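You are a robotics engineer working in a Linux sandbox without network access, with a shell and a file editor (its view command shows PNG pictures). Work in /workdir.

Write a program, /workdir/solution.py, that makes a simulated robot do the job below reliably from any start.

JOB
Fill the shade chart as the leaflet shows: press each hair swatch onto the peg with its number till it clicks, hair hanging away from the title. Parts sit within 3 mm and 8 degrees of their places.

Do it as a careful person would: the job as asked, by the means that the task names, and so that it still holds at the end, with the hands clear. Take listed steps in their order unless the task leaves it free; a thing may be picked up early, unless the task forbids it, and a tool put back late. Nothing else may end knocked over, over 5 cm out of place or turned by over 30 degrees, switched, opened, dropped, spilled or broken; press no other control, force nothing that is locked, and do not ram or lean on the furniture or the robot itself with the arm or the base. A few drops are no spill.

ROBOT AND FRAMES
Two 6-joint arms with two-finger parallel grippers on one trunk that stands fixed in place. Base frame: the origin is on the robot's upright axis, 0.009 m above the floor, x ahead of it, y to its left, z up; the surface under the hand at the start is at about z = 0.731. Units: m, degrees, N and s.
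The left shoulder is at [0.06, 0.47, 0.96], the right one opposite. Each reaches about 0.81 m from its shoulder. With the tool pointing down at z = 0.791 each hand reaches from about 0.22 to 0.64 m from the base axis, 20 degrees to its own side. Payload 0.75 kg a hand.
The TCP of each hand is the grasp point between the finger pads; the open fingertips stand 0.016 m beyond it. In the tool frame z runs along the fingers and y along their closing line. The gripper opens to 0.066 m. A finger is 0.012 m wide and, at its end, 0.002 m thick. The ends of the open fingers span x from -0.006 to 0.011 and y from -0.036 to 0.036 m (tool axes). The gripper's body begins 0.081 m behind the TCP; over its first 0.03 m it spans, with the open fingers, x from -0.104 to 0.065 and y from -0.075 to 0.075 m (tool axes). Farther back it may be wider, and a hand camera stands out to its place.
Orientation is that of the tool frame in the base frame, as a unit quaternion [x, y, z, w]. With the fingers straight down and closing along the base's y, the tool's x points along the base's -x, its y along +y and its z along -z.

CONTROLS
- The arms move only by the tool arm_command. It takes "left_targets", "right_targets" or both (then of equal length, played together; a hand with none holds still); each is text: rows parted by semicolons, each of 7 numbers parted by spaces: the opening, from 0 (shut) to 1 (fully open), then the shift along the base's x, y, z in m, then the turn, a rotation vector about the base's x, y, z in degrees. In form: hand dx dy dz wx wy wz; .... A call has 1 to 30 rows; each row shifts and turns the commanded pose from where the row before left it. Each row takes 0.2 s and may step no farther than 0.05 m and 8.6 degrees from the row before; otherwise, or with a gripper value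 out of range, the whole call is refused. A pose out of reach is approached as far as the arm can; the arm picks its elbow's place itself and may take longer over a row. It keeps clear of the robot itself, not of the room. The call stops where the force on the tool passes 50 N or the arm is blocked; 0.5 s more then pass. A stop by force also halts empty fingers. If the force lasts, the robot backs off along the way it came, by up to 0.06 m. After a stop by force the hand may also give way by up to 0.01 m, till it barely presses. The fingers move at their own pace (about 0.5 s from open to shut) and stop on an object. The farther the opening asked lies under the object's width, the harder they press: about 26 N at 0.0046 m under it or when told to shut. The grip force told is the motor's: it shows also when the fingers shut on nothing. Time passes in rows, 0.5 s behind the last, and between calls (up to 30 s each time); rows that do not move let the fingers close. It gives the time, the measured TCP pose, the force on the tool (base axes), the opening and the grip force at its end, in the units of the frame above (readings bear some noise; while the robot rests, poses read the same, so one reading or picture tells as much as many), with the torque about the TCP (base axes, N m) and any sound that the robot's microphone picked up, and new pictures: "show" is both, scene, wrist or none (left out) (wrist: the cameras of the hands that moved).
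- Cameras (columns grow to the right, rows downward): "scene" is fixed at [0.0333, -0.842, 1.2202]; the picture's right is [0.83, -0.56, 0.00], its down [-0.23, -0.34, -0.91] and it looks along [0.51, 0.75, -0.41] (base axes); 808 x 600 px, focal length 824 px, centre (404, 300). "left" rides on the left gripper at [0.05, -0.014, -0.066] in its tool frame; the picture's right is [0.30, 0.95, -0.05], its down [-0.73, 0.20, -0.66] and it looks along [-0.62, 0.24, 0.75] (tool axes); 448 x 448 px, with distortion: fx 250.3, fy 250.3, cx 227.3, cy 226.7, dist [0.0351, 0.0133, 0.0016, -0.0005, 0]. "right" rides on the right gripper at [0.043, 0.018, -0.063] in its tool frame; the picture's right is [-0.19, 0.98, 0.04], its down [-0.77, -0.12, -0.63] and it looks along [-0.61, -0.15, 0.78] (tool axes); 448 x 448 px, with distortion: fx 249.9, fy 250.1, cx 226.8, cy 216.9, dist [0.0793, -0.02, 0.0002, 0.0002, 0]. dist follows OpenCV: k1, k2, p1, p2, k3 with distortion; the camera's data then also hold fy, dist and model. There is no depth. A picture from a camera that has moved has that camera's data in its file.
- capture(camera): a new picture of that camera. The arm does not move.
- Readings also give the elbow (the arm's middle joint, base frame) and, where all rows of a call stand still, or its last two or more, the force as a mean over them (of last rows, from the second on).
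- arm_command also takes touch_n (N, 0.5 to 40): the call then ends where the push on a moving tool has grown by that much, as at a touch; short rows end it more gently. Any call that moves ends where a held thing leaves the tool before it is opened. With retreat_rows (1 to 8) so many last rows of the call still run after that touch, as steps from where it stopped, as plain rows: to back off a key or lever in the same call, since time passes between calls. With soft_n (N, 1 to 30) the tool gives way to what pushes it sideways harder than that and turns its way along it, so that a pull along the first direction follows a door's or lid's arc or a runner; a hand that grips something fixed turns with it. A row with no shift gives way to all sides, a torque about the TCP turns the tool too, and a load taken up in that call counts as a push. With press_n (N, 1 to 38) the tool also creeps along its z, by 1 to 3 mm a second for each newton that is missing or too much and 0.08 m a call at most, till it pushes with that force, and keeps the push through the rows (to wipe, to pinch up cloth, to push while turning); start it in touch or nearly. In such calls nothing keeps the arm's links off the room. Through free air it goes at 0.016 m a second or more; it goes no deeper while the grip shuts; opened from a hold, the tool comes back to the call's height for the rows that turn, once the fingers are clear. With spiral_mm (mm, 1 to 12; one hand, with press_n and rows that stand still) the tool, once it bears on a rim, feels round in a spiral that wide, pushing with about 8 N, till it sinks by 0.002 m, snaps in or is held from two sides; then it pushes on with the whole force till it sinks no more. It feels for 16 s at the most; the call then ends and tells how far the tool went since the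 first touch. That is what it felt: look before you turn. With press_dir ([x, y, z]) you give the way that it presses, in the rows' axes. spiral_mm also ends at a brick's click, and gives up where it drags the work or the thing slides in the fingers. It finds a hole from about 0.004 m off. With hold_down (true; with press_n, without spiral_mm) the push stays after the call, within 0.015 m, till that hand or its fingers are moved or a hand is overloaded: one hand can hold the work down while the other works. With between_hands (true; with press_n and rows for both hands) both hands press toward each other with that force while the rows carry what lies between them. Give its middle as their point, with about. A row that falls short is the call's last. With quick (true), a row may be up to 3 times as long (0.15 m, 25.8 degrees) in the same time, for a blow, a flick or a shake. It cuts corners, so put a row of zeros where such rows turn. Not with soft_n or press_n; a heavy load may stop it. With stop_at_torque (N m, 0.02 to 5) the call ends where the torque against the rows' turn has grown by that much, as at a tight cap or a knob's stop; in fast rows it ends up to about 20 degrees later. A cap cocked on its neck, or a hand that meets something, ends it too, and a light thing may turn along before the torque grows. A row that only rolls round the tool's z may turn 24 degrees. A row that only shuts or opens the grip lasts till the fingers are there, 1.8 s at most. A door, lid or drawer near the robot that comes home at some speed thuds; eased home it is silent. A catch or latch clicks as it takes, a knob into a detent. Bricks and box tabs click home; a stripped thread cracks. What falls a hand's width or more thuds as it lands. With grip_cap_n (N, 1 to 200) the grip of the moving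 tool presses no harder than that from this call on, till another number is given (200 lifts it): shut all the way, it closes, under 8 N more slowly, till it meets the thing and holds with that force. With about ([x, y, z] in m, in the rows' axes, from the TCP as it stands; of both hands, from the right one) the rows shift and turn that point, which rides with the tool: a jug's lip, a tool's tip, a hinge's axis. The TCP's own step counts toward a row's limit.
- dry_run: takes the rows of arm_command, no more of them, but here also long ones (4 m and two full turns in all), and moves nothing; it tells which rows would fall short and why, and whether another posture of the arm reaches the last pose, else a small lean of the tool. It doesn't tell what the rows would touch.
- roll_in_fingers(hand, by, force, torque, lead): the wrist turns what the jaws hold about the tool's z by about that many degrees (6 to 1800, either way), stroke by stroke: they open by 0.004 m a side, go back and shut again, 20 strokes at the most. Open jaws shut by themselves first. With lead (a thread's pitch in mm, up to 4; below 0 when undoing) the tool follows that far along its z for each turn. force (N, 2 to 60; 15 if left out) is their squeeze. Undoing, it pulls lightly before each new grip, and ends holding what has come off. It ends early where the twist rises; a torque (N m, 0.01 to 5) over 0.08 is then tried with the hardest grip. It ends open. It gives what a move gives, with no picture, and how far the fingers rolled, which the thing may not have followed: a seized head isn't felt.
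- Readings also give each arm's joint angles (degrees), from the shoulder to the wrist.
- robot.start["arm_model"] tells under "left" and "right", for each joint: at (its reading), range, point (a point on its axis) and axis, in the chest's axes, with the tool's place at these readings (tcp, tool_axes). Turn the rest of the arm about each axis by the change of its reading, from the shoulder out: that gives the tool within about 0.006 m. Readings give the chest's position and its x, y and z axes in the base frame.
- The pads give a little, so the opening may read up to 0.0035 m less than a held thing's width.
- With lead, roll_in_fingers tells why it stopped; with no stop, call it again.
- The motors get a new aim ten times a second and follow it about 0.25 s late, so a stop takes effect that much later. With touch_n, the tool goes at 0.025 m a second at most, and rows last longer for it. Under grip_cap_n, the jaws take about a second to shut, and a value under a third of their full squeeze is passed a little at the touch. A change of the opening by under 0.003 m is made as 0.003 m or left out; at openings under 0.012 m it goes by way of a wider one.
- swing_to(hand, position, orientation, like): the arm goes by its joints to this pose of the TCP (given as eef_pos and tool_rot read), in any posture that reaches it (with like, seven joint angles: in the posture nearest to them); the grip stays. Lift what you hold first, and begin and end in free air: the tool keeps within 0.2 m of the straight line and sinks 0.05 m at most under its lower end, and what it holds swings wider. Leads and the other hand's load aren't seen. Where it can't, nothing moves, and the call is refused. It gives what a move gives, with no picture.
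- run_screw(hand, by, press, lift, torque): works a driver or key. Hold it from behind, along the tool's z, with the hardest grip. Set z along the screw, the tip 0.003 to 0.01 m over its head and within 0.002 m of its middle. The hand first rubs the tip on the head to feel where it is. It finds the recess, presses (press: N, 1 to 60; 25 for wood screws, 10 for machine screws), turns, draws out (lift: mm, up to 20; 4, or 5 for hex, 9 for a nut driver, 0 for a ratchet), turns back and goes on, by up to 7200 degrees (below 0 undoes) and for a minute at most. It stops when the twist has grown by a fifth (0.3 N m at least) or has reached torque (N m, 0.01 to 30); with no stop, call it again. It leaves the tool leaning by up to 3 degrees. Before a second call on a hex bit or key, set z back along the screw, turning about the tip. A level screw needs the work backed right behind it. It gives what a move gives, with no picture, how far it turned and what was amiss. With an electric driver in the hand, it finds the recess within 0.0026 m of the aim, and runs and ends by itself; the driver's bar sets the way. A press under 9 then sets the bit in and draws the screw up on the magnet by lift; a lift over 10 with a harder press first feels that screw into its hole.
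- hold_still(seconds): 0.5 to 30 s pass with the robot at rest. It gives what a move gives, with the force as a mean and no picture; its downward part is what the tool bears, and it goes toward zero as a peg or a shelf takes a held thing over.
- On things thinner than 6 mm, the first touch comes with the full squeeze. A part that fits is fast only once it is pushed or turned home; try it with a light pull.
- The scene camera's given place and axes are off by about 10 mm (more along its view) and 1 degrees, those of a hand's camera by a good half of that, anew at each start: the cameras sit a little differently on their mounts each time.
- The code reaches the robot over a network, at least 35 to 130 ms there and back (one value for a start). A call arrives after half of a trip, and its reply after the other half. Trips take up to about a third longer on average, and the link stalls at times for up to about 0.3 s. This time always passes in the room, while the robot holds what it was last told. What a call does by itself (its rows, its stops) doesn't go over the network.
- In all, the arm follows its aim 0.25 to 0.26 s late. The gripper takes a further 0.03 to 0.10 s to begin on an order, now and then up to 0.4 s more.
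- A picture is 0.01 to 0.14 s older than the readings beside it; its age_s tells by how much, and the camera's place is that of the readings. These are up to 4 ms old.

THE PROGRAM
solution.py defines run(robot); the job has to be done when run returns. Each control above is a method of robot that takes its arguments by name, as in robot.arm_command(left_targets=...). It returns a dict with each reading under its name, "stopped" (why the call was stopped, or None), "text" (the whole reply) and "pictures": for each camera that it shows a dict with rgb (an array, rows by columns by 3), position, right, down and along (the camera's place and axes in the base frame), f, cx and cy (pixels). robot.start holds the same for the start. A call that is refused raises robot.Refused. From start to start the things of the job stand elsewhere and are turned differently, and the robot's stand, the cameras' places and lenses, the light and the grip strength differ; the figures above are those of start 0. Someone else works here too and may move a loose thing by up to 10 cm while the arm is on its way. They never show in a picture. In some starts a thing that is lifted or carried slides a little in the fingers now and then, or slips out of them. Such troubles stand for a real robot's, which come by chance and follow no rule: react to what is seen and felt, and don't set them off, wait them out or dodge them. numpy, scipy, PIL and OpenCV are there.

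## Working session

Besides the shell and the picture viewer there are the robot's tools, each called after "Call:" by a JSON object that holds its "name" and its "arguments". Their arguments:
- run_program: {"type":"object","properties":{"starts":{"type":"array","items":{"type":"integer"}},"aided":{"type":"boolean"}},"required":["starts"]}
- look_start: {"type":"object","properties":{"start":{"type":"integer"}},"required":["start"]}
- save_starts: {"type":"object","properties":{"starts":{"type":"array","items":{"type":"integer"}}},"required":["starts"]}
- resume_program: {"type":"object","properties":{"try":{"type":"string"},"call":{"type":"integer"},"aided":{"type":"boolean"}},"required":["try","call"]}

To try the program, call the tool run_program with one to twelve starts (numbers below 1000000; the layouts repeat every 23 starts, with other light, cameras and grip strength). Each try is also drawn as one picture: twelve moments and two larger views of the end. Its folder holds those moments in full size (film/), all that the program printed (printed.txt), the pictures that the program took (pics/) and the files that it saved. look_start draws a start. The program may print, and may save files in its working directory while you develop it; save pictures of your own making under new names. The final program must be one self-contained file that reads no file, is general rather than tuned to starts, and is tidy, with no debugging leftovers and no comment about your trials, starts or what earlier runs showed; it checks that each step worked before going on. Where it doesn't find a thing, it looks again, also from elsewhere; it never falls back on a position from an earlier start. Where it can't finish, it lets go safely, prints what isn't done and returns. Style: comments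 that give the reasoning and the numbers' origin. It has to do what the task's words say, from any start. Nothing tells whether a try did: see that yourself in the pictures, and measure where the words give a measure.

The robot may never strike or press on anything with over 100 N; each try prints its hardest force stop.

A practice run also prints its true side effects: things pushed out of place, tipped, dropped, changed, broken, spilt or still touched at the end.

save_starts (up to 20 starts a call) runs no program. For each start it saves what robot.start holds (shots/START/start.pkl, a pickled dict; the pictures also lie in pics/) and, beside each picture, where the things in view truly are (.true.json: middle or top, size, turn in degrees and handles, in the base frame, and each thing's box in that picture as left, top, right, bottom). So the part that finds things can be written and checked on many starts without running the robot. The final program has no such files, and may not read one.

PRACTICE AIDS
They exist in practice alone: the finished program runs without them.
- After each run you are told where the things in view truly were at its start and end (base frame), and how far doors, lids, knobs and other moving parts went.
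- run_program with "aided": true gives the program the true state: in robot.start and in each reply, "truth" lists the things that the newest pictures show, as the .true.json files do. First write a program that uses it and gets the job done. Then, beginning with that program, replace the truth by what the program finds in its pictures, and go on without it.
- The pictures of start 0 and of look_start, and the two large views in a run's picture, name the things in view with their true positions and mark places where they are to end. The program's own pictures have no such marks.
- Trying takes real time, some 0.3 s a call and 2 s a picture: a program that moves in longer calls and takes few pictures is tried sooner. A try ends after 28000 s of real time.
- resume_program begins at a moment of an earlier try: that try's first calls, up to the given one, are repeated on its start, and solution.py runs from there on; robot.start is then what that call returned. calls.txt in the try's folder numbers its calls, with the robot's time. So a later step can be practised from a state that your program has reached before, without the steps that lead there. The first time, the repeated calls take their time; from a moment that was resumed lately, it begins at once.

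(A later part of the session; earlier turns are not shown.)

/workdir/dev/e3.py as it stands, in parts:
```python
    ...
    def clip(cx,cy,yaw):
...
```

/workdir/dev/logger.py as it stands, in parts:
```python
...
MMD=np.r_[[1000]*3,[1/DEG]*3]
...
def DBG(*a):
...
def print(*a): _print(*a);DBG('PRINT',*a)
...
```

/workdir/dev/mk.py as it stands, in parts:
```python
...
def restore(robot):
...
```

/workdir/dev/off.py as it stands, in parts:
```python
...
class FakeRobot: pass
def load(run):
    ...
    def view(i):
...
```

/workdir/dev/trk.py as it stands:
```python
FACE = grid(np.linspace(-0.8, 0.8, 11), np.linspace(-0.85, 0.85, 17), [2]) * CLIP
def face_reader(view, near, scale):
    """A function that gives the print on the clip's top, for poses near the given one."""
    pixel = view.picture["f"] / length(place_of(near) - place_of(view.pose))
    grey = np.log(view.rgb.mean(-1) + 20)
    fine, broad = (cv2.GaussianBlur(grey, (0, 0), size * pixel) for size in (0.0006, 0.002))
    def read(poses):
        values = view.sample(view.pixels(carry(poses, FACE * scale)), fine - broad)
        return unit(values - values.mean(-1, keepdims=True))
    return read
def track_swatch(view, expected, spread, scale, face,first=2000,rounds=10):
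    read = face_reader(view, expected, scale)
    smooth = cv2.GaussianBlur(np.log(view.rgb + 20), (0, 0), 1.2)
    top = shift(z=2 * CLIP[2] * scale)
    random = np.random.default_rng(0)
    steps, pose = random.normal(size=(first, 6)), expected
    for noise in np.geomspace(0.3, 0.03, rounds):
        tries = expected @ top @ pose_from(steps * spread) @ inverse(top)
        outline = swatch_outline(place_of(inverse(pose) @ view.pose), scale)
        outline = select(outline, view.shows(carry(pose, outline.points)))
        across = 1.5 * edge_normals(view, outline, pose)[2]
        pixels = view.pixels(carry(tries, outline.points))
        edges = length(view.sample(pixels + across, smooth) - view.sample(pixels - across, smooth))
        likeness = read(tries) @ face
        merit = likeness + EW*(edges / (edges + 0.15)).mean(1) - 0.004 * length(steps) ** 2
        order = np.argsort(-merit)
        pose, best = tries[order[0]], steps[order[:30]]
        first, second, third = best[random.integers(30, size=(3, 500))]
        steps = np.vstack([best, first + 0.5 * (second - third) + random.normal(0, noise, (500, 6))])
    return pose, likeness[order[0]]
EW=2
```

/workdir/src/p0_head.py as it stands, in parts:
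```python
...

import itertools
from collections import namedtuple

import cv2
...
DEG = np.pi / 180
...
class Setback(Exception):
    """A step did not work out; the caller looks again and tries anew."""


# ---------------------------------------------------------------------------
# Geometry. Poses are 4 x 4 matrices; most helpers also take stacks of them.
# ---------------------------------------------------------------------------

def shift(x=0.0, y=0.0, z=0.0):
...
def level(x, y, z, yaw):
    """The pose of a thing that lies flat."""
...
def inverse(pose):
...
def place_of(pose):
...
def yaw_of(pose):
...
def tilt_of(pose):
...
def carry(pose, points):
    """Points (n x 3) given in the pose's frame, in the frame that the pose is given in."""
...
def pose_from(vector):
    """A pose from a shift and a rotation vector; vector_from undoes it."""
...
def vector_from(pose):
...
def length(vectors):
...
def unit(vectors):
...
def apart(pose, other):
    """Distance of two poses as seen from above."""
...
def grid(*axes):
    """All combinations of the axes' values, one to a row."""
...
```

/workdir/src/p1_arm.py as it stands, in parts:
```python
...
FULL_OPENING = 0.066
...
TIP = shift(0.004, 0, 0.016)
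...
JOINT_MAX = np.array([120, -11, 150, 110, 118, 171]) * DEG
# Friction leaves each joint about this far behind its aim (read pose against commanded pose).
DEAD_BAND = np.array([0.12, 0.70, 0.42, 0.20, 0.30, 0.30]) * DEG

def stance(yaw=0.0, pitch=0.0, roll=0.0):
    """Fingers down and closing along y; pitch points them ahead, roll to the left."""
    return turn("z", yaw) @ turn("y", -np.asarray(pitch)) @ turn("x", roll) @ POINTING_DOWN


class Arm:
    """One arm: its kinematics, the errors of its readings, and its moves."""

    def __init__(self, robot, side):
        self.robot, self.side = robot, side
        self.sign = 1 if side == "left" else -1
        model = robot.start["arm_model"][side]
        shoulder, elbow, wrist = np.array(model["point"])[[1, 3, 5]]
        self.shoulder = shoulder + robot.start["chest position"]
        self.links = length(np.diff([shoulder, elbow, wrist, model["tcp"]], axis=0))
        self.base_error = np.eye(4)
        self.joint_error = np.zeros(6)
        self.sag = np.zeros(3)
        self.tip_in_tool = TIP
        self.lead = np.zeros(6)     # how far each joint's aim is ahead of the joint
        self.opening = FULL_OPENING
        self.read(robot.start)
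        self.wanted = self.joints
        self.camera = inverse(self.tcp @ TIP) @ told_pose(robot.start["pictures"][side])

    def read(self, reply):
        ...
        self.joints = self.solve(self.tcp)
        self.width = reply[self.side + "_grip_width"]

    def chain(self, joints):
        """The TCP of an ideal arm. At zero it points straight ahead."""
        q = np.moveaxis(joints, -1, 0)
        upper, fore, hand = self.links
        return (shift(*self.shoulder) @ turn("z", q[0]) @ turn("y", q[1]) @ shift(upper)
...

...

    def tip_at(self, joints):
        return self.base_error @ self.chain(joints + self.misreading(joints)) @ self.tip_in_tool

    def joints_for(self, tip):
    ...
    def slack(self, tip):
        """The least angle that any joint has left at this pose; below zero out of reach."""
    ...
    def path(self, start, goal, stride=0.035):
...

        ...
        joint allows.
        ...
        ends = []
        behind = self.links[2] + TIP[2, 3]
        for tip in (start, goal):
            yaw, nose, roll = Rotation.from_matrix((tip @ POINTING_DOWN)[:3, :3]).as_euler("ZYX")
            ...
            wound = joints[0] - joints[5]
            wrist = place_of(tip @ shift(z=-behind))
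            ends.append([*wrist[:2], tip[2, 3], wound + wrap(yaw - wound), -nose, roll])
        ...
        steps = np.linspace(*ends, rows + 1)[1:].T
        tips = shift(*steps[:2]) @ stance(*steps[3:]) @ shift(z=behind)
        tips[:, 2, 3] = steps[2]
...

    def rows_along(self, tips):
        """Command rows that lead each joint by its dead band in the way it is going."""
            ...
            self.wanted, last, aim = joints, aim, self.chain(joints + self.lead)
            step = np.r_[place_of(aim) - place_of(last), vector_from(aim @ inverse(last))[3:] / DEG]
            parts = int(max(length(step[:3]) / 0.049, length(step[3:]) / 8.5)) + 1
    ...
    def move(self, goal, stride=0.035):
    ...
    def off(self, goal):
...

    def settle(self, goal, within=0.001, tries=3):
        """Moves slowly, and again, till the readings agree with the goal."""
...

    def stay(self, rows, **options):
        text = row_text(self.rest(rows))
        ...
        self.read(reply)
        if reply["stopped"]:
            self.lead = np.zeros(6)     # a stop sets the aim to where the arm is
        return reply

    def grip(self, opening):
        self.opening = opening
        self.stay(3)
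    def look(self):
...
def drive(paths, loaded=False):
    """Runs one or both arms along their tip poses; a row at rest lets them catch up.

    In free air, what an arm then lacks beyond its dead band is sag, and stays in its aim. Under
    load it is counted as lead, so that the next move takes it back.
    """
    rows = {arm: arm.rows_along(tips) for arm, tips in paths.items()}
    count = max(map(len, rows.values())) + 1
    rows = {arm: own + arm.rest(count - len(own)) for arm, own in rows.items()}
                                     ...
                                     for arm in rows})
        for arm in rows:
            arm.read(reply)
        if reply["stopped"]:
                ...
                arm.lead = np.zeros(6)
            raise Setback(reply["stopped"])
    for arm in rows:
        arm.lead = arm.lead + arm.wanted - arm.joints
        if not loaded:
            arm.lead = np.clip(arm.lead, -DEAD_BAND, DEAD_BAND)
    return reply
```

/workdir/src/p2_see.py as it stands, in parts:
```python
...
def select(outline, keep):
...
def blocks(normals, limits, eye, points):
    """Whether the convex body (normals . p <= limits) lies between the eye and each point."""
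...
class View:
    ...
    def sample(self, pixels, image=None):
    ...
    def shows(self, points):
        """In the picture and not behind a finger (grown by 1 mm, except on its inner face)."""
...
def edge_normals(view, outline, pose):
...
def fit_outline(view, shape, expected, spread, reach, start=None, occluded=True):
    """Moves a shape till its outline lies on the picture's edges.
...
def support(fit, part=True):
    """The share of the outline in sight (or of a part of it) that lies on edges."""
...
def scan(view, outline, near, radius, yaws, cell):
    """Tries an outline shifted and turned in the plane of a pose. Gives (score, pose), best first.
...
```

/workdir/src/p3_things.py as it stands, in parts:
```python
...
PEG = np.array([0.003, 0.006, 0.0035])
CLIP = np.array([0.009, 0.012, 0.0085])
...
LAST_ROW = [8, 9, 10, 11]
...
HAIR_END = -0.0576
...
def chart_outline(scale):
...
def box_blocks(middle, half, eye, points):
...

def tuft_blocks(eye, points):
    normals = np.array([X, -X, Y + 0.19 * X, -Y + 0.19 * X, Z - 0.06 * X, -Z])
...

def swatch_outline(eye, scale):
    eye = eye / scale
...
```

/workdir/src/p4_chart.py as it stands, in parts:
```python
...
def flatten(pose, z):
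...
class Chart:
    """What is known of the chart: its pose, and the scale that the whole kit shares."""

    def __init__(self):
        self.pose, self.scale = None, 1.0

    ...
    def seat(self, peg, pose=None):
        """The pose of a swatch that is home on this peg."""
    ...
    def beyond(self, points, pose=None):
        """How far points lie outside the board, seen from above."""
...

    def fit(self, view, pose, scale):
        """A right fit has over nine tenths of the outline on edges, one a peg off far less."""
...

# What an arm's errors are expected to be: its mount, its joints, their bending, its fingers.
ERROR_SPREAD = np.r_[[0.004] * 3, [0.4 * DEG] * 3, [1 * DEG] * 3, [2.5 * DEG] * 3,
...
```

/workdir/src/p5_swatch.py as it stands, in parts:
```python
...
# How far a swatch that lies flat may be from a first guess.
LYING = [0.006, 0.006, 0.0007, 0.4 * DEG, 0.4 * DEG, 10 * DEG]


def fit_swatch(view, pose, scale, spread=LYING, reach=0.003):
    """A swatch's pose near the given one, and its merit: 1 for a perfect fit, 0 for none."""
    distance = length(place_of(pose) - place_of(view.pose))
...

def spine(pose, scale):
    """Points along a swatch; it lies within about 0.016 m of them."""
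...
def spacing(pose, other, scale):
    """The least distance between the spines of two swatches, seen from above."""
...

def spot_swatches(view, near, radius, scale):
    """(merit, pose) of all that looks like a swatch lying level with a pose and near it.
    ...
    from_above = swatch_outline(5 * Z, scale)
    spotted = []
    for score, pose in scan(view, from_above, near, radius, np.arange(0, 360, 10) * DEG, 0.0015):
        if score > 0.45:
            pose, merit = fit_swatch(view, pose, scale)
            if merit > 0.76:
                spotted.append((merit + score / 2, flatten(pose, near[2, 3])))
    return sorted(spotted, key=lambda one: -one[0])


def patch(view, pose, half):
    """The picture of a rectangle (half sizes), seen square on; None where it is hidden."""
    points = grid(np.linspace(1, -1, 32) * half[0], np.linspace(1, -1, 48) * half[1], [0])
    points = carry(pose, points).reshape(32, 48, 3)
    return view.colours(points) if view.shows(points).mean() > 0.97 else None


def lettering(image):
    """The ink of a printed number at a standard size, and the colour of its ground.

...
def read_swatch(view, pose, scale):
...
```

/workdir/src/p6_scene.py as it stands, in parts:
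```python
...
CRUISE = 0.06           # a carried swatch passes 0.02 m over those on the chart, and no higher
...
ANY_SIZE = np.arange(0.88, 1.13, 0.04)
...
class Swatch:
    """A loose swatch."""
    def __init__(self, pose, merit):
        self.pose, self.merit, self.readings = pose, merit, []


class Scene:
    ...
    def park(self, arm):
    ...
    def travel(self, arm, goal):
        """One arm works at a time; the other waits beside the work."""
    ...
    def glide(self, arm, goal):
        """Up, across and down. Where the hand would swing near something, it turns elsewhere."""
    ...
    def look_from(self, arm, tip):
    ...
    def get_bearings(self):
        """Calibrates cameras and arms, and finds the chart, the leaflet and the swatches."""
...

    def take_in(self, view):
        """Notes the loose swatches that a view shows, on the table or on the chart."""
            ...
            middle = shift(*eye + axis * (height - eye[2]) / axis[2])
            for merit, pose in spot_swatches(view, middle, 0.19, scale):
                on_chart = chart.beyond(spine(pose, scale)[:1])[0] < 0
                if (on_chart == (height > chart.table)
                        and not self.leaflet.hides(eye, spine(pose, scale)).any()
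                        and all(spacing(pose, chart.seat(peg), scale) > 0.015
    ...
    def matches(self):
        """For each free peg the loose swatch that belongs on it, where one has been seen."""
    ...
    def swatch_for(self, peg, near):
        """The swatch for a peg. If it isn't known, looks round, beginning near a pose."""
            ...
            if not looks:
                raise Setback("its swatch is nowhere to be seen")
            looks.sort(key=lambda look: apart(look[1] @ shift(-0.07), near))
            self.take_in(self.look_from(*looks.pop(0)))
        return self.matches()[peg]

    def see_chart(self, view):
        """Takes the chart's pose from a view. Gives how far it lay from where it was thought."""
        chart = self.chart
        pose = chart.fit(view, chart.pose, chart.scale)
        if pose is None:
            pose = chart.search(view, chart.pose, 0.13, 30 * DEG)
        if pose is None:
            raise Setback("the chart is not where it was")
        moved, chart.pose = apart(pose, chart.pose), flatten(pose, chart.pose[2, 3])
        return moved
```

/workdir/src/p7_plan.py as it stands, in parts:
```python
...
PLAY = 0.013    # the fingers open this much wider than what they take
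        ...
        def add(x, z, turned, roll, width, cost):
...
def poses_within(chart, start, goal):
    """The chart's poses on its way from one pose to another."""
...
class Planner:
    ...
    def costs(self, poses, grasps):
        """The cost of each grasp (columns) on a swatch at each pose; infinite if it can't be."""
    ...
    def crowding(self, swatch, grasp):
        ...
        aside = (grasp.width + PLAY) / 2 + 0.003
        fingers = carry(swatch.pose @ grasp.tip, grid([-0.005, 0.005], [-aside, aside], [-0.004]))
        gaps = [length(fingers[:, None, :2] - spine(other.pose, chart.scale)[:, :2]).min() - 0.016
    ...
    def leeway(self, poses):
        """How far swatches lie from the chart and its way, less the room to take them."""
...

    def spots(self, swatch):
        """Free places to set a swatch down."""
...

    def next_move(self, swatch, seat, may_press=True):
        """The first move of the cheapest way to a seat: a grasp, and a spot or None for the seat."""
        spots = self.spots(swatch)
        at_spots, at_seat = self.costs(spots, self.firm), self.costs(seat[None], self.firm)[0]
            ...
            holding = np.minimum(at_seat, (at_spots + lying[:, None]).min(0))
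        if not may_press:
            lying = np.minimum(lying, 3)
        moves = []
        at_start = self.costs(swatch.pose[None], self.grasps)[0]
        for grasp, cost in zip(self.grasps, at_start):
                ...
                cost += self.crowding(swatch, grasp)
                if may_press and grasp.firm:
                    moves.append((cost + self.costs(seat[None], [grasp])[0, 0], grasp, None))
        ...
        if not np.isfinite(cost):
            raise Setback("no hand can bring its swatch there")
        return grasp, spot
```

```bash
cd /workdir && cp -r src src_bak1 && python3 - <<'E'
def sub(p,pairs):
    t=open(p).read()
    for a,b in pairs:
        assert t.count(a)==1,(p,a,t.count(a))
        t=t.replace(a,b)
    open(p,'w').write(t)
open('dev/sub.py','w').write('''def sub(p,*pairs):
    p='/workdir/src/'+p;t=open(p).read()
    for a,b in zip(pairs[::2],pairs[1::2]):
        if isinstance(a,tuple):
            i=t.index(a[0]);j=t.index(a[1],i) if a[1] else len(t);t=t[:i]+b+t[j:];continue
        assert t.count(a)==1,(p,a,t.count(a))
        t=t.replace(a,b)
    open(p,'w').write(t)
''')
exec(open('dev/sub.py').read())
sub('p1_arm.py',
('# Friction leaves','\n\ndef stance'),'''# Found by comparing read with commanded poses: friction leaves each joint this far behind its
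# aim, and the arm's weight draws it this far beyond (for each unit of its lever).
DEAD_BAND = np.array([0.10, 0.85, 0.45, 0.13, 0.19, 0.15]) * DEG
DROOP = np.array([0, 0.58, 0.43, 0.5, 0.3, 0]) * DEG
''',
'class Arm:','''def levers(joints):
    """The lever of the arm's weight about each joint, in forearm lengths or hand lengths."""
    q = np.moveaxis(joints, -1, 0)
    fore = q[1] + q[2]
    hand = np.cos(fore) * np.cos(q[4]) - np.sin(fore) * np.cos(q[3]) * np.sin(q[4])
    elbow = np.cos(fore) + 0.25 * hand
    roll = np.cos(fore) * np.sin(q[3]) * np.sin(q[4])
    wrist = np.cos(fore) * np.cos(q[3]) * np.cos(q[4]) - np.sin(fore) * np.sin(q[4])
    return np.stack([0 * fore, 1.6 * np.cos(q[1]) + elbow, elbow, -roll, wrist, 0 * fore], -1)


class Arm:''',
('        q = np.moveaxis(joints, -1, 0)\n        fore','\n    def tip_at'),'''        return self.joint_error + self.sag[[0, 0, 1, 2, 2, 2]] * levers(joints)
''',
'''        self.opening = FULL_OPENING
        self.read(robot.start)
''','''        self.opening = FULL_OPENING
        self.clicked = False        # a snap was heard since this was last cleared
        self.read(robot.start)
''',
'''        self.width = reply[self.side + "_grip_width"]
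''','''        self.width = reply[self.side + "_grip_width"]
        self.clicked |= bool(re.search("heard:.*(snap|click)", reply["text"]))
        if reply["stopped"]:        # a stop sets the aim to where the arm is
            self.lead = np.clip(DROOP * levers(self.joints), -DEAD_BAND, DEAD_BAND)
''',
'''        behind = self.links[2] + TIP[2, 3]
''','','shift(z=-behind)','shift(z=-self.hand_length)','shift(z=behind)','shift(z=self.hand_length)',
'''        self.base_error = np.eye(4)
''','''        self.hand_length = self.links[2] + TIP[2, 3]
        self.base_error = np.eye(4)
''',
('    def rows_along','            step = np.r_'),'''    def aim_for(self, joints):
        return self.chain(joints + self.lead - DROOP * levers(joints))

    def rows_along(self, tips):
        """Command rows that lead each joint by its dead band, once it goes 0.15 degrees one way."""
        self.wanted, aim, rows = self.joints, self.aim_for(self.joints), []
        for joints in self.joints_for(tips):
            swing = 2 * DEAD_BAND * (joints - self.wanted) / (0.15 * DEG)
            self.lead = np.clip(self.lead + swing, -DEAD_BAND, DEAD_BAND)
            self.wanted, last, aim = joints, aim, self.aim_for(joints)
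''',
('    def settle','    def stay'),'''    def settle(self, goal, within=0.0015):
        """Comes slowly to a goal. The wrist, which sticks least, makes up what is left sideways."""
        for _ in range(3):
            self.move(goal, stride=0.008)
            if self.off(goal) < 0.004 and abs(self.tip[2, 3] - goal[2, 3]) < 0.0015:
                break
        for _ in range(3):
            if not within < apart(self.tip, goal) < 0.005:
                break
            miss, axis = (place_of(goal) - place_of(self.tip)) * [1, 1, 0], self.tip[:3, 2]
            miss -= Z * (miss @ axis) / axis[2]
            swing = np.cross(Z, miss @ self.tip[:3, :3]) / self.hand_length
            tip = self.tip @ pose_from(np.r_[-self.hand_length * Z, swing])
            drive({self: (tip @ shift(z=self.hand_length))[None]})

''',
'''        if reply["stopped"]:
            self.lead = np.zeros(6)     # a stop sets the aim to where the arm is
''','',
('    In free air, what an arm','    """\n    rows = {arm: arm.rows'),'''    Under load, what an arm then lacks is counted as lead, so that the next move takes it back.
''',
('            for arm in rows:\n                arm.lead = np.zeros','    return reply\n\n\n'),'''            raise Setback(reply["stopped"])
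    if loaded:
        for arm in rows:
            arm.lead = arm.lead + arm.wanted - arm.joints
''')
sub('p0_head.py','import itertools\n','import itertools\nimport re\n')
sub('p3_things.py',
('def tuft_blocks','def swatch_outline'),'''def tuft_blocks(eye, points, grown=0.0):
    normals = np.array([X, -X, Y + 0.19 * X, -Y + 0.19 * X, Z - 0.06 * X, -Z])
    return blocks(normals, np.add([-0.009, -HAIR_END, 0.007, 0.007, 0.010, 0], grown), eye, points)


def swatch_blocks(pose, scale, eye, points):
    """Whether a swatch, grown by the 2 mm that its pose may be off, hides each point."""
    own = carry(inverse(pose), np.vstack([eye, points])) / scale
    return box_blocks(CLIP * Z, CLIP + 0.002, own[0], own[1:]) | tuft_blocks(own[0], own[1:], 0.002)


''')
sub('p4_chart.py',
('    def fit(self, view','# What an arm\'s errors'),'''    def fit(self, view, pose, scale, loose=()):
        """The chart's pose near the given one, or None. loose: poses of swatches not on pegs.

        A right fit has over nine tenths of the outline in sight on edges, one a peg off far less.
        """
        outline, start = chart_outline(scale), None
        for swatch in [*loose, *(self.seat(peg, pose) for peg in self.filled)]:
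            outline = select(outline, ~swatch_blocks(swatch, scale, place_of(view.pose),
                                                     carry(pose, outline.points)))
        for reach in (12, 8):
            fit = fit_outline(view, lambda eye: outline, pose, [0.02] * 3 + [3 * DEG] * 3, reach,
                              start)
            start = fit.pose
        # A close look shows few edges; they do for finding the chart about where it was.
        if support(fit) < 0.88 or fit.found.sum() < 150:
            if (self.pose is None or length(place_of(fit.pose) - place_of(self.pose)) > 0.005
                    or support(fit) < 0.8 or fit.found.sum() < 50):
                return None
        from_camera = inverse(view.pose) @ fit.pose
        from_camera[:3, 3] *= self.scale / scale
        return view.pose @ from_camera

    def search(self, view, near, radius, sizes=(1.0,), loose=()):
        """The chart's pose in a view, within radius and 30 degrees of another; None if not seen."""
        yaws = np.arange(-30, 31, 3) * DEG
        guesses = [(score, pose, scale) for scale in self.scale * np.array(sizes) for score, pose
                   in scan(view, chart_outline(scale), near, radius, yaws, 0.003)[:3]]
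        for _, pose, scale in sorted(guesses, key=lambda guess: -guess[0])[:6]:
            pose = self.fit(view, pose, scale, loose)
            if pose is not None:
                return pose
        return None


''',
'''    """What is known of the chart: its pose, and the scale that the whole kit shares."""''','''    """The chart's pose, the scale that the whole kit shares, and the pegs that are filled."""''',
'self.pose, self.scale = None, 1.0','self.pose, self.scale, self.filled = None, 1.0, set()')
sub('p5_swatch.py',
'''LYING = [0.006, 0.006, 0.0007, 0.4 * DEG, 0.4 * DEG, 10 * DEG]
''','''LYING = [0.006, 0.006, 0.0007, 0.4 * DEG, 0.4 * DEG, 10 * DEG]
# One that has fallen on a peg or on the board's edge leans by up to about 25 degrees.
LEANING = [0.005, 0.005, 0.005, 12 * DEG, 8 * DEG, 10 * DEG]
FACE = grid(np.linspace(-0.8, 0.8, 11), np.linspace(-0.85, 0.85, 17), [2]) * CLIP
''',
'def spine(','''def face_reader(view, near, scale):
    """A function that gives the print on a clip's top, for poses near the given one."""
    per_metre = view.picture["f"] / length(place_of(near) - place_of(view.pose))
    grey = np.log(view.rgb.mean(-1) + 20)
    fine, broad = (cv2.GaussianBlur(grey, (0, 0), size * per_metre) for size in (0.0006, 0.002))

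    def read(poses):
        values = view.sample(view.pixels(carry(poses, FACE * scale)), fine - broad)
        return unit(values - values.mean(-1, keepdims=True))
    return read


def track_swatch(view, expected, spread, scale, face=0 * FACE[:, 0], count=2000):
    """Searches widely for a swatch's pose, by breeding the best of many random tries.

    It goes by the edges and by the clip's face, if that is known: between the fingers the
    clip's creases are too dim to hold a fit. Also gives the likeness to that face (1 at best).
    """
    read = face_reader(view, expected, scale)
    smooth = cv2.GaussianBlur(np.log(view.rgb + 20), (0, 0), 1.2)
    top = shift(z=2 * CLIP[2] * scale)
    random = np.random.default_rng(0)
    steps, pose = random.normal(size=(count, 6)), expected
    for noise in np.geomspace(0.3, 0.03, 12):
        tries = expected @ top @ pose_from(steps * spread) @ inverse(top)
        outline = swatch_outline(place_of(inverse(pose) @ view.pose), scale)
        shown = view.shows(carry(pose, outline.points))
        across = 1.5 * edge_normals(view, outline, pose)[2]
        pixels = view.pixels(carry(tries, outline.points))
        edges = length(view.sample(pixels + across, smooth) - view.sample(pixels - across, smooth))
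        likeness = read(tries) @ face
        order = np.argsort(0.004 * length(steps) ** 2 - likeness
                           - 2 * (edges / (edges + 0.15)) @ shown / (shown.sum() + 1))
        pose, best = tries[order[0]], steps[order[:30]]
        first, second, third = best[random.integers(30, size=(3, 500))]
        steps = np.vstack([best, first + (second - third) / 2 + random.normal(0, noise, (500, 6))])
    return pose, likeness[order[0]]


def spine(''',
('    spotted = []\n    for score','def patch'),'''    spotted = []
    for score, guess in scan(view, from_above, near, radius, np.arange(0, 360, 10) * DEG, 0.0015):
        if score < 0.45:
            break
        pose, merit = fit_swatch(view, guess, scale)
        pose = flatten(pose, near[2, 3])
        if (may_lean and merit < 0.85 and score > 0.6
                and all(spacing(guess, other, scale) > 0.015 for _, other in spotted)):
            leaning = track_swatch(view, guess, LEANING, scale, count=6000)[0]
            leaning, better = fit_swatch(view, leaning, scale, [0.002] * 3 + [3 * DEG] * 3, 0.001)
            if better > merit + 0.1 and abs(spine(leaning, scale)[:, 2].min() - near[2, 3]) < 0.007:
                pose, merit = leaning, better - 0.03
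        if merit > 0.76:
            spotted.append((merit + score / 2, pose))
    return sorted(spotted, key=lambda one: -one[0])


''',
'def spot_swatches(view, near, radius, scale):','def spot_swatches(view, near, radius, scale, may_lean=False):')
E
grep -n "filled\|search(" src/*.py; python3 - <<'E'
import pickle
L=pickle.load(open('/workdir/runs/010_start1/log.pkl','rb'))
print(L[0][2].keys()); print(L[0][2].get('stopped'),L[0][2].get('text')[:200]); print(L[85][2]['text'])
import numpy as np
exec(open('/workdir/dev/off.py').read())
for s,(P,pose,sc) in pickle.load(open('/workdir/dev/cal.pkl','rb')).items(): print(s,pose[:3,3]*1000,round(yaw_of(pose)/DEG),round(sc,3))
E
cat dev/pl1.py
```

```text
src/p1_arm.py:63:        self.clicked |= bool(re.search("heard:.*(snap|click)", reply["text"]))
src/p4_chart.py:10:    """The chart's pose, the scale that the whole kit shares, and the pegs that are filled."""
src/p4_chart.py:13:        self.pose, self.scale, self.filled = None, 1.0, set()
src/p4_chart.py:34:        for swatch in [*loose, *(self.seat(peg, pose) for peg in self.filled)]:
src/p4_chart.py:50:    def search(self, view, near, radius, sizes=(1.0,), loose=()):
src/p6_scene.py:56:        self.filled = set()
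src/p6_scene.py:132:            pose = chart.search(view, MIDDLE, 0.2, 30 * DEG, ANY_SIZE)
src/p6_scene.py:153:                                for peg in self.filled)):
src/p6_scene.py:173:        free = [peg for peg in range(len(PEGS)) if peg not in self.filled]
src/p6_scene.py:195:            pose = chart.search(view, chart.pose, 0.13, 30 * DEG)
src/p7_plan.py:86:        if not scene.filled.intersection(LAST_ROW):
src/p8_job.py:79:        scene.filled.add(peg)
src/p8_job.py:101:            if peg in self.scene.filled:
src/p8_job.py:163:        print(sorted(scene.filled), sorted(self.clicked))
dict_keys(['stopped', 'text', 'time_s', 'left_eef_pos', 'left_tool_rot', 'left_wrist_force', 'left_moment', 'left_grip_width', 'left_finger_force', 'left_joint angles', 'left_elbow', 'right_eef_pos', 'right_tool_rot', 'right_wrist_force', 'right_moment', 'right_grip_width', 'right_finger_force', 'right_joint angles', 'right_elbow', 'chest position', 'chest axes', 'truth', 'pictures', 'arm_model'])
None time_s: 0.0
left_eef_pos: [0.4175, 0.2328, 0.9918]
left_tool_rot: [0.001, 1.0, 0.004, -0.008]
left_wrist_force: [1.5, -0.8, 0.0]
left_moment: [0.05, -0.01, 0.01]
left_grip_width: 0.0659
left_finger_fo
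time_s: 153.0
left_eef_pos: [0.5318, 0.4026, 0.7582]
left_tool_rot: [-0.259, 0.966, 0.002, 0.009]
left_wrist_force: [-10.4, 2.0, 2.0]
left_mean force: [-9.0, 1.37, 1.93]
left_moment: [-0.08, -0.22, 0.03]
left_grip_width: 0.0251
left_finger_force: 20.6
left_joint angles: [8.4, 40.9, 0.0, 88.3, -0.7, 50.0, 38.8]
left_elbow: [0.299, 0.4351, 1.1481]
right_eef_pos: [0.3113, -0.4531, 0.9353]
right_tool_rot: [0.0, 1.0, 0.015, 0.02]
right_wrist_force: [0.2, 0.3, -5.7]
right_mean force: [0.39, 0.29, -5.47]
right_moment: [-0.07, -0.22, 0.0]
right_grip_width: 0.0657
right_finger_force: 0.0
right_joint angles: [2.5, -16.2, 0.0, 131.9, 1.9, 62.0, 1.6]
right_elbow: [0.0332, -0.471, 1.265]
left joints allow a turn about the tool's z of: [210.0, -130.0]
chest position: [0.0002, 0.0001, 0.96]
chest axes: [[1.0, 0.0, 0.0], [0.0, 1.0, 0.0], [0.0, 0.0, 1.0]]
1 [532.52  48.14 756.09] 1 1.067
2 [528.34  18.72 750.71] -1 1.061
3 [533.52 -18.87 753.23] -9 0.928
4 [507.71  -6.35 746.36] -2 0.926
5 [538.12  29.61 753.73] 4 0.945
6 [547.16  12.8  748.99] 3 1.028
7 [516.73  20.8  755.97] -5 1.01
8 [545.58 -20.01 754.06] -6 1.019
9 [523.72  31.96 757.09] 1 0.983
10 [517.7   22.68 753.57] -1 1.027
11 [532.78  58.49 753.3 ] 6 1.019
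23 [534.28 -83.45 745.38] 0 0.947
exec(open('/workdir/dev/off.py').read())
LAY=pickle.load(open('/workdir/dev/lay.pkl','rb'))
def gs(g):
    y,n,r=Rotation.from_matrix((g.tip@POINTING_DOWN)[:3,:3]).as_euler('ZYX')/DEG
    return '%s(%d,%d%s%s)'%(g.arm.side[0].upper(),abs(round(y)),round(-n),',r%d'%round(r) if abs(r)>1 else '',',hair%d'%(g.tip[0,3]*1000) if g.tip[0,3]<-.02 else '')
for s in STARTS[int(sys.argv[1])::2]:
    st,T=LAY[s];r=FakeRobot();r.start=st;S=Scene(r);ch=S.chart
    c=[t for t in T if t['name']=='shade chart'][0];l=[t for t in T if t['name']=='chart leaflet'][0]
    ch.scale=sc=c['size'][0]/.32;tz=c['foot_top_z'][0];ch.pose=home=level(*c['centre'][:2],tz+.016*sc,(c['yaw']+90)*DEG)
    S.leaflet=lf=Leaflet.__new__(Leaflet);lf.pose=level(*l['centre'][:2],tz,(l['yaw']+90)*DEG)@shift(-l['size'][1]/2);lf.half_width=l['size'][0]/2
    SW=[Swatch(level(*t['centre'][:2],tz,(t['yaw']+90)*DEG)@shift(.024*sc),1) for t in T if t['name']=='hair swatch'];S.loose=list(SW)
    P=Planner(S);work=shift(.375-home[0,3])@home;P.berths=[work];out=[];n=0;t0=time.time()
    for k,w in enumerate(SW):
        if P.leeway(w.pose)<0:
            g,spot=P.next_move(w,ch.seat(k,work if k<8 else home),False);w.pose=spot;out.append('clear%d:%s'%(k,gs(g)));n+=1
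    ch.pose=work;P.berths=[home]
    for k,w in enumerate(SW):
        if k==8: ch.pose=shift(-.015)@home;P.berths=[]
        o='%d:'%k
        for i in range(5):
            try: g,spot=P.next_move(w,ch.seat(k))
            except Setback: o+='FAIL';break
            o+=gs(g)+('!%.1f'%P.crowding(w,g) if P.crowding(w,g) else '');n+=1
            if spot is None: break
            w.pose=spot;o+='^' if spot[2,3]>tz+.005 else '>'
        S.loose.remove(w);S.filled.add(k);out.append(o)
    print(s,n,'%.0fs'%(time.time()-t0),*out,flush=True)
```

```bash
cd /workdir && python3 - <<'E'
exec(open('dev/sub.py').read())
sub('p5_swatch.py','def spine(','''def upright(pose, scale):
    """The pose that a leaning swatch takes when the fingers shut on its clip."""
    middle = shift(z=CLIP[2] * scale)
    return flatten(pose @ middle, (pose @ middle)[2, 3]) @ inverse(middle)


def spine(''')
sub('p6_scene.py',
'        self.filled = set()\n','',
'MIDDLE, 0.2, 30 * DEG, ANY_SIZE','MIDDLE, 0.2, ANY_SIZE',
'for peg in self.filled)):','for peg in chart.filled)):',
'if peg not in self.filled]','if peg not in self.chart.filled]',
'def take_in(self, view):','def take_in(self, view, may_lean=False):',
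'spot_swatches(view, middle, 0.19, scale):','spot_swatches(view, middle, 0.19, scale, may_lean):',
'if (on_chart == (height > chart.table)\n','if ((on_chart == (height > chart.table) or tilt_of(pose) > 5 * DEG)\n',
'self.take_in(self.look_from(*looks.pop(0)))','self.take_in(self.look_from(*looks.pop(0)), may_lean=True)',
'raise Setback("its swatch is nowhere','raise DeadEnd("its swatch is nowhere',
('    def see_chart',None),'''    def see_chart(self, view):
        """Takes the chart's pose from a view."""
        chart, loose = self.chart, [swatch.pose for swatch in self.loose]
        pose = chart.fit(view, chart.pose, chart.scale, loose)
        if pose is None:
            pose = chart.search(view, chart.pose, 0.13, loose=loose)
        if pose is None:
            raise Setback("the chart is not where it was")
        DBG('   chart', vector_from(inverse(chart.pose) @ pose) * MMD)
        # The fit is best near the hand, so that is where it is laid level.
        near = shift(*place_of(inverse(pose) @ view.tip)[:2])
        chart.pose = flatten(pose @ near, chart.pose[2, 3]) @ inverse(near)


''')
sub('p0_head.py','''anew."""
''','''anew."""


class DeadEnd(Setback):
    """A setback that trying again at once would not mend."""
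''')
sub('p7_plan.py',
'fingers = carry(swatch.pose @ grasp.tip, grid([-0.005, 0.005], [-aside, aside], [-0.004]))','''fingers = carry(upright(swatch.pose, chart.scale) @ grasp.tip,
                        grid([-0.005, 0.005], [-aside, aside], [-0.004]))''',
'def spots(self, swatch):','def spots(self, swatch, clearing):',
'if not scene.filled.intersection(LAST_ROW):','if not clearing and not chart.filled.intersection(LAST_ROW):',
'seat, may_press=True):','seat, clearing=False):','spots = self.spots(swatch)','spots = self.spots(swatch, clearing)',
'if not may_press:','if clearing:','if may_press and grasp.firm','if grasp.firm and not clearing',
'self.costs(swatch.pose[None], self.grasps)','self.costs(upright(swatch.pose, self.chart.scale)[None], self.grasps)',
'raise Setback("no hand','raise DeadEnd("no hand')
E
cat > src/p8_job.py <<'E'
# ---------------------------------------------------------------------------
# Handling one swatch
# ---------------------------------------------------------------------------

# How far a swatch may be from where it was last seen. Between the pads it can slide and nod.
IN_HAND = np.array([0.004, 0.001, 0.004, 1.5 * DEG, 10 * DEG, 1.5 * DEG])
IN_HAND_LOOSELY = np.array([0.004, 0.003, 0.004, 6 * DEG, 10 * DEG, 6 * DEG])
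ON_PEG = np.array([0.002, 0.002, 0.003, 5 * DEG, 5 * DEG, 5 * DEG])


def let_go(*arms):
    """Takes back any push, opens just enough to clear the neighbours, and draws away."""
    drive({arm: arm.tip[None] for arm in arms})
    for arm in arms:
        arm.grip(min(max(arm.opening, arm.width + PLAY), FULL_OPENING))
    for arm in arms:
        arm.move(shift(z=0.03) @ arm.tip @ shift(z=-0.025), stride=0.012)


class Errand:
    """One hand's way with one swatch, from taking it up to letting it go."""

    def __init__(self, scene, swatch, grasp, peg):
        self.scene, self.chart, self.scale = scene, scene.chart, scene.chart.scale
        self.swatch, self.grasp, self.arm, self.peg = swatch, grasp, grasp.arm, peg
        self.face = None        # the print on its clip
        self.held = None        # its pose in the tip's frame

    def run(self, spot):
        """Brings the swatch to a spot, or with None onto its peg; failing that, puts it back."""
        self.inspect()
        origin = upright(self.swatch.pose, self.scale)
        self.take(origin)
        try:
            if spot is None:
                self.press_home()
            else:
                self.set_down(spot)
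        except Setback as setback:
            DBG('   setback', setback)
            self.arm.stay(3)
            if self.arm.width < 0.005:
                # It has fallen out, and is sought from here on.
                self.swatch.pose = self.arm.tip @ self.held
                self.scene.loose.remove(self.swatch)
                let_go(self.arm)
            else:
                self.set_down(origin, by_sight=False)
            raise
        if spot is None:
            self.check_seat()

    def inspect(self):
        """A close look: is it still there, and does it bear the right number?"""
        scene, swatch = self.scene, self.swatch
        lying = upright(swatch.pose, self.scale)
        view = scene.look_from(self.arm, lying @ self.grasp.tip @ shift(z=-0.055))
        on_chart = self.chart.beyond(spine(lying, self.scale))[0] < 0
        ground = flatten(lying, self.chart.pose[2, 3] if on_chart else self.chart.table)
        spotted = spot_swatches(view, ground, 0.018, self.scale, may_lean=True)
        if not spotted:
            scene.loose.remove(swatch)
            scene.take_in(view, may_lean=True)
            raise Setback("the swatch is not where it was")
        DBG('   inspect', spotted[0][0], vector_from(inverse(swatch.pose) @ spotted[0][1]) * MMD)
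        swatch.merit, swatch.pose = spotted[0]
        swatch.readings += read_swatch(view, swatch.pose, self.scale)
        if scene.matches().get(self.peg) is not swatch:
            raise Setback("seen closely, the swatch bears another number")
        self.face = face_reader(view, swatch.pose, self.scale)(swatch.pose)

    def take(self, lying):
        arm, grasp = self.arm, self.grasp
        goal = lying @ grasp.tip
        arm.opening = grasp.width + PLAY
        try:
            arm.settle(goal @ shift(z=-0.02), within=0.003)
            arm.settle(goal)
            if arm.off(goal) > 0.004:
                raise Setback("the fingers do not get down beside the swatch")
            arm.grip(0)
            if abs(arm.width - grasp.width) > (0.002 if grasp.firm else 0.008):
                raise Setback("the fingers did not close on the swatch")
        except Setback:
            let_go(arm)
            raise
        # The pads draw the swatch to their middle.
        held = inverse(arm.tip) @ lying
        self.held = shift(y=-(held @ grasp.tip)[1, 3]) @ held

    def look_in_hand(self):
        view = self.arm.look()
        spread = IN_HAND if self.grasp.firm else IN_HAND_LOOSELY
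        pose, likeness = track_swatch(view, view.tip @ self.held, spread, self.scale, self.face)
        DBG('   in_hand', likeness, vector_from(inverse(view.tip @ self.held) @ pose) * MMD)
        if likeness < 0.6 and fit_swatch(view, pose, self.scale, spread / 4, 0.0005)[1] < 0.65:
            raise Setback("the swatch has shifted in the fingers")
        self.swatch.pose, self.held = pose, inverse(view.tip) @ pose
        return view

    def tip_for(self, pose, height):
        """Where the tip has to be for the swatch to hang level at this height over a pose."""
        return shift(z=height) @ pose @ inverse(self.held)

    def carry_over(self, pose):
        """Lifts gently clear of the neighbours, then goes to 0.03 m over the pose."""
        if self.arm.tip[2, 3] < self.chart.table + CRUISE - 0.02:
            self.arm.move(shift(z=0.02) @ self.arm.tip @ shift(z=-0.005), stride=0.01)
        self.scene.travel(self.arm, self.tip_for(pose, 0.03))

    def set_down(self, spot, by_sight=True):
        self.carry_over(spot)
        if by_sight:
            self.look_in_hand()
        self.arm.move(self.tip_for(spot, 0.008), stride=0.008)
        self.arm.settle(self.tip_for(spot, 0.0005), within=0.005)
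        self.swatch.pose = flatten(self.arm.tip @ self.held, spot[2, 3])
        let_go(self.arm)

    def off_seat(self):
        """The swatch's shift and turn from its seat."""
        return vector_from(inverse(self.chart.seat(self.peg)) @ self.swatch.pose)

    def line_up(self):
        """Brings the clip to 2 mm over its peg. Each look shows swatch and chart together, so
        the arm's errors drop out."""
        chart, arm = self.chart, self.arm
        self.carry_over(chart.seat(self.peg))
        for clearance in (0.006, 0.002):
            self.scene.see_chart(self.look_in_hand())
            goal = self.tip_for(chart.seat(self.peg), 2 * PEG[2] * self.scale + clearance)
            tip_on_clip = place_of(inverse(self.held))
            if abs(tip_on_clip[0]) > 0.008 or not 0.001 < tip_on_clip[2] < 0.011:
                raise Setback("the fingers hold the clip too near its edge to press it")
            if arm.slack(goal) < -2 * DEG or apart(goal, arm.tip) > 0.02:
                raise Setback("the peg is out of reach with the swatch held this way")
            arm.settle(goal, within=0.0003 + clearance / 10)

    def press_home(self):
        """A feeling press finds the peg from 3 mm off, and takes its push back when it ends."""
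        arm = self.arm
        arm.clicked = False
        for force in (30, 38):
            off = self.off_seat()
            if length(off[:3]) > 0.003 or length(off[3:]) > 8 * DEG:
                self.line_up()
            reply = arm.stay(10, press_n=force, spiral_mm=3, press_dir=[0, 0, -1])
            DBG('   pressed', vector_from(inverse(self.chart.seat(self.peg)) @ arm.tip @ self.held) * MMD, reply['stopped'], [l for l in reply["text"].split("\n") if l.startswith("the ")])
            self.swatch.pose = arm.tip @ self.held
            self.swatch.clicked |= arm.clicked
            if self.swatch.clicked:
                break
            self.scene.see_chart(self.look_in_hand())
        let_go(arm)

    def check_seat(self):
        self.arm.grip(FULL_OPENING)
        view = self.arm.look()
        self.scene.see_chart(view)
        self.swatch.pose, likeness = track_swatch(view, self.chart.seat(self.peg), ON_PEG,
                                                  self.scale, self.face)
        off = self.off_seat()
        DBG('   seated', likeness, off * MMD)
        if (length(off[:3]) > 0.003 or length(off[3:]) > 8 * DEG
                or (likeness < 0.6 and fit_swatch(view, self.swatch.pose, self.scale)[1] < 0.7)):
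            raise Setback("the swatch does not sit on its peg")
        if not self.swatch.clicked:
            raise Setback("the swatch sits on its peg, but no click was heard")
        self.scene.loose.remove(self.swatch)
        self.chart.filled.add(self.peg)


# ---------------------------------------------------------------------------
# The job as a whole
# ---------------------------------------------------------------------------

DRAWN_IN = 0.375    # the chart's x at which a hand reaches every peg with a pitch of 20 degrees


class Job:
    def __init__(self, scene):
        self.scene, self.chart, self.planner = scene, scene.chart, Planner(scene)
        self.last = Swatch(self.chart.pose, 0)

    def advance(self, peg, seat, clearing=False):
        self.last = swatch = self.scene.swatch_for(peg, self.last.pose)
        grasp, spot = self.planner.next_move(swatch, seat, clearing)
        DBG('PLAN', peg, grasp, swatch.pose, spot)
        Errand(self.scene, swatch, grasp, peg).run(spot)

    def fill(self, peg):
        for _ in range(7):
            try:
                self.advance(peg, self.chart.seat(peg))
            except DeadEnd as setback:
                print(peg, setback)
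                return
            except Setback as setback:
                print(peg, setback)
            if peg in self.chart.filled:
                return

    def slide_chart(self, goal):
        scene, chart = self.scene, self.chart
        for _ in range(6):
            try:
                self.slide_once(goal)
            except Setback as setback:
                print(setback)
            let_go(*scene.arms)
            scene.arms[0].grip(FULL_OPENING)
            scene.see_chart(scene.arms[0].look())
            if apart(chart.pose, goal) < 0.012:
                return

    def slide_once(self, goal):
        scene, chart = self.scene, self.chart
        holds = {}
        for arm, peg in zip(scene.arms, (LAST_ROW[0], LAST_ROW[-1])):
            holds[arm] = chart.seat(peg, shift(z=0.0052)) @ stance(0, 15 * DEG) @ shift(z=0.003)
        for arm in scene.arms:
            scene.park(arm)
        for arm, hold in holds.items():
            arm.opening = FULL_OPENING
            scene.glide(arm, chart.pose @ hold @ shift(z=-0.05))
            scene.see_chart(arm.look())
            arm.opening = 2 * PEG[1] + PLAY
            arm.settle(chart.pose @ hold @ shift(z=-0.015), within=0.003)
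            arm.settle(chart.pose @ hold)
            arm.grip(0)
            if abs(arm.width - 2 * PEG[1] * chart.scale) > 0.003:
                raise Setback("the fingers did not close on the peg")
        way = poses_within(chart, chart.pose, goal)
        for leg in np.array_split(way, len(way) // 15 + 1):
            reply = drive({arm: leg @ hold for arm, hold in holds.items()}, loaded=True)
            chart.pose = leg[-1]
            for arm, hold in holds.items():
                DBG('slid', vector_from(inverse(leg[-1] @ hold) @ arm.tip) * MMD, arm.width, reply[arm.side + '_wrist_force'])

    def do(self):
        scene, chart, planner = self.scene, self.chart, self.planner
        home = chart.pose
        near = shift(DRAWN_IN - home[0, 3]) @ home
        planner.berths = [near]
        for _ in range(6):
            for peg, swatch in scene.matches().items():
                if planner.leeway(swatch.pose) < 0:
                    try:
                        self.advance(peg, chart.seat(peg, home if peg in LAST_ROW else near), True)
                    except Setback as setback:
                        print(peg, setback)
                    break
        self.slide_chart(near)
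        planner.berths = [home]
        for peg in range(8):
            self.fill(peg)
        self.slide_chart(shift(-0.01) @ home)
        planner.berths = []
        for peg in LAST_ROW:
            self.fill(peg)
        print(sorted(chart.filled))


def run(robot):
    scene = Scene(robot)
    scene.get_bearings()
    Job(scene).do()
    for arm in scene.arms:
        scene.park(arm)
E
python3 - <<'E'
exec(open('/workdir/dev/sub.py').read())
sub('p6_scene.py','''        self.pose, self.merit, self.readings = pose, merit, []
''','''        self.pose, self.merit, self.readings, self.clicked = pose, merit, [], False
''')
E
cat > dev/x1.py <<'E'
def run(robot):
    scene=restore(robot);job=Job(scene);chart=scene.chart
    home=chart.pose;near=shift(DRAWN_IN - home[0, 3]) @ home
    job.slide_chart(near);job.planner.berths=[home]
    for peg in range(4): job.fill(peg)
    print(sorted(chart.filled))
E
python3 dev/mk.py dev/x1.py runs/010_start1; sed -n '54,58p' runs/010_start1/calls.txt | cut -c1-150
```

```text
54 74.5 s capture
55 100.1 s arm_command
56 103.3 s arm_command
57 103.3 s capture
58 105.2 s arm_command
```

Call:
{"name": "resume_program", "arguments": {"try": "010_start1", "call": 54, "aided": true}}

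```text
start 1: the program ran to its end; ended at 307 s after 138 calls; force stops 0; side effects: none; picture: runs/011_start1/film.png
truly, at the start (base frame, m): hair swatch middle [0.507, 0.39, 0.748], turned -61.0 degrees; hair swatch middle [0.547, -0.194, 0.748], turned 97.0 degrees; hair swatch middle [0.654, 0.352, 0.748], turned -93.0 degrees; hair swatch middle [0.436, -0.226, 0.748], turned -125.0 degrees; hair swatch middle [0.536, -0.304, 0.748], turned 78.0 degrees; hair swatch middle [0.403, 0.29, 0.748], turned 108.0 degrees; hair swatch middle [0.719, -0.259, 0.748], turned 103.0 degrees; hair swatch middle [0.336, -0.23, 0.748], turned 80.0 degrees; hair swatch middle [0.522, 0.265, 0.748], turned -89.0 degrees; hair swatch middle [0.626, 0.267, 0.748], turned 84.0 degrees; hair swatch middle [0.396, 0.346, 0.748], turned -67.0 degrees; hair swatch middle [0.628, -0.238, 0.748], turned -125.0 degrees; shade chart middle [0.537, 0.049, 0.751], turned -89.0 degrees; chart leaflet middle [0.806, 0.083, 0.871], turned -89.0 degrees
truly, at the end (base frame, m): hair swatch middle [0.445, 0.181, 0.765], turned -88.0 degrees; hair swatch middle [0.447, 0.102, 0.765], turned -89.0 degrees; hair swatch middle [0.449, 0.023, 0.765], turned -89.0 degrees; hair swatch middle [0.45, -0.057, 0.765], turned -87.0 degrees; hair swatch middle [0.536, -0.304, 0.748], turned 78.0 degrees; hair swatch middle [0.403, 0.29, 0.748], turned 108.0 degrees; hair swatch middle [0.719, -0.259, 0.748], turned 103.0 degrees; hair swatch middle [0.336, -0.23, 0.748], turned 80.0 degrees; hair swatch middle [0.522, 0.265, 0.748], turned -89.0 degrees; hair swatch middle [0.626, 0.267, 0.748], turned 84.0 degrees; hair swatch middle [0.396, 0.346, 0.748], turned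 -67.0 degrees; hair swatch middle [0.628, -0.238, 0.748], turned -125.0 degrees; shade chart middle [0.383, 0.048, 0.751], turned -89.0 degrees; chart leaflet middle [0.806, 0.083, 0.871], turned -89.0 degrees
[0, 1, 2, 3]
```

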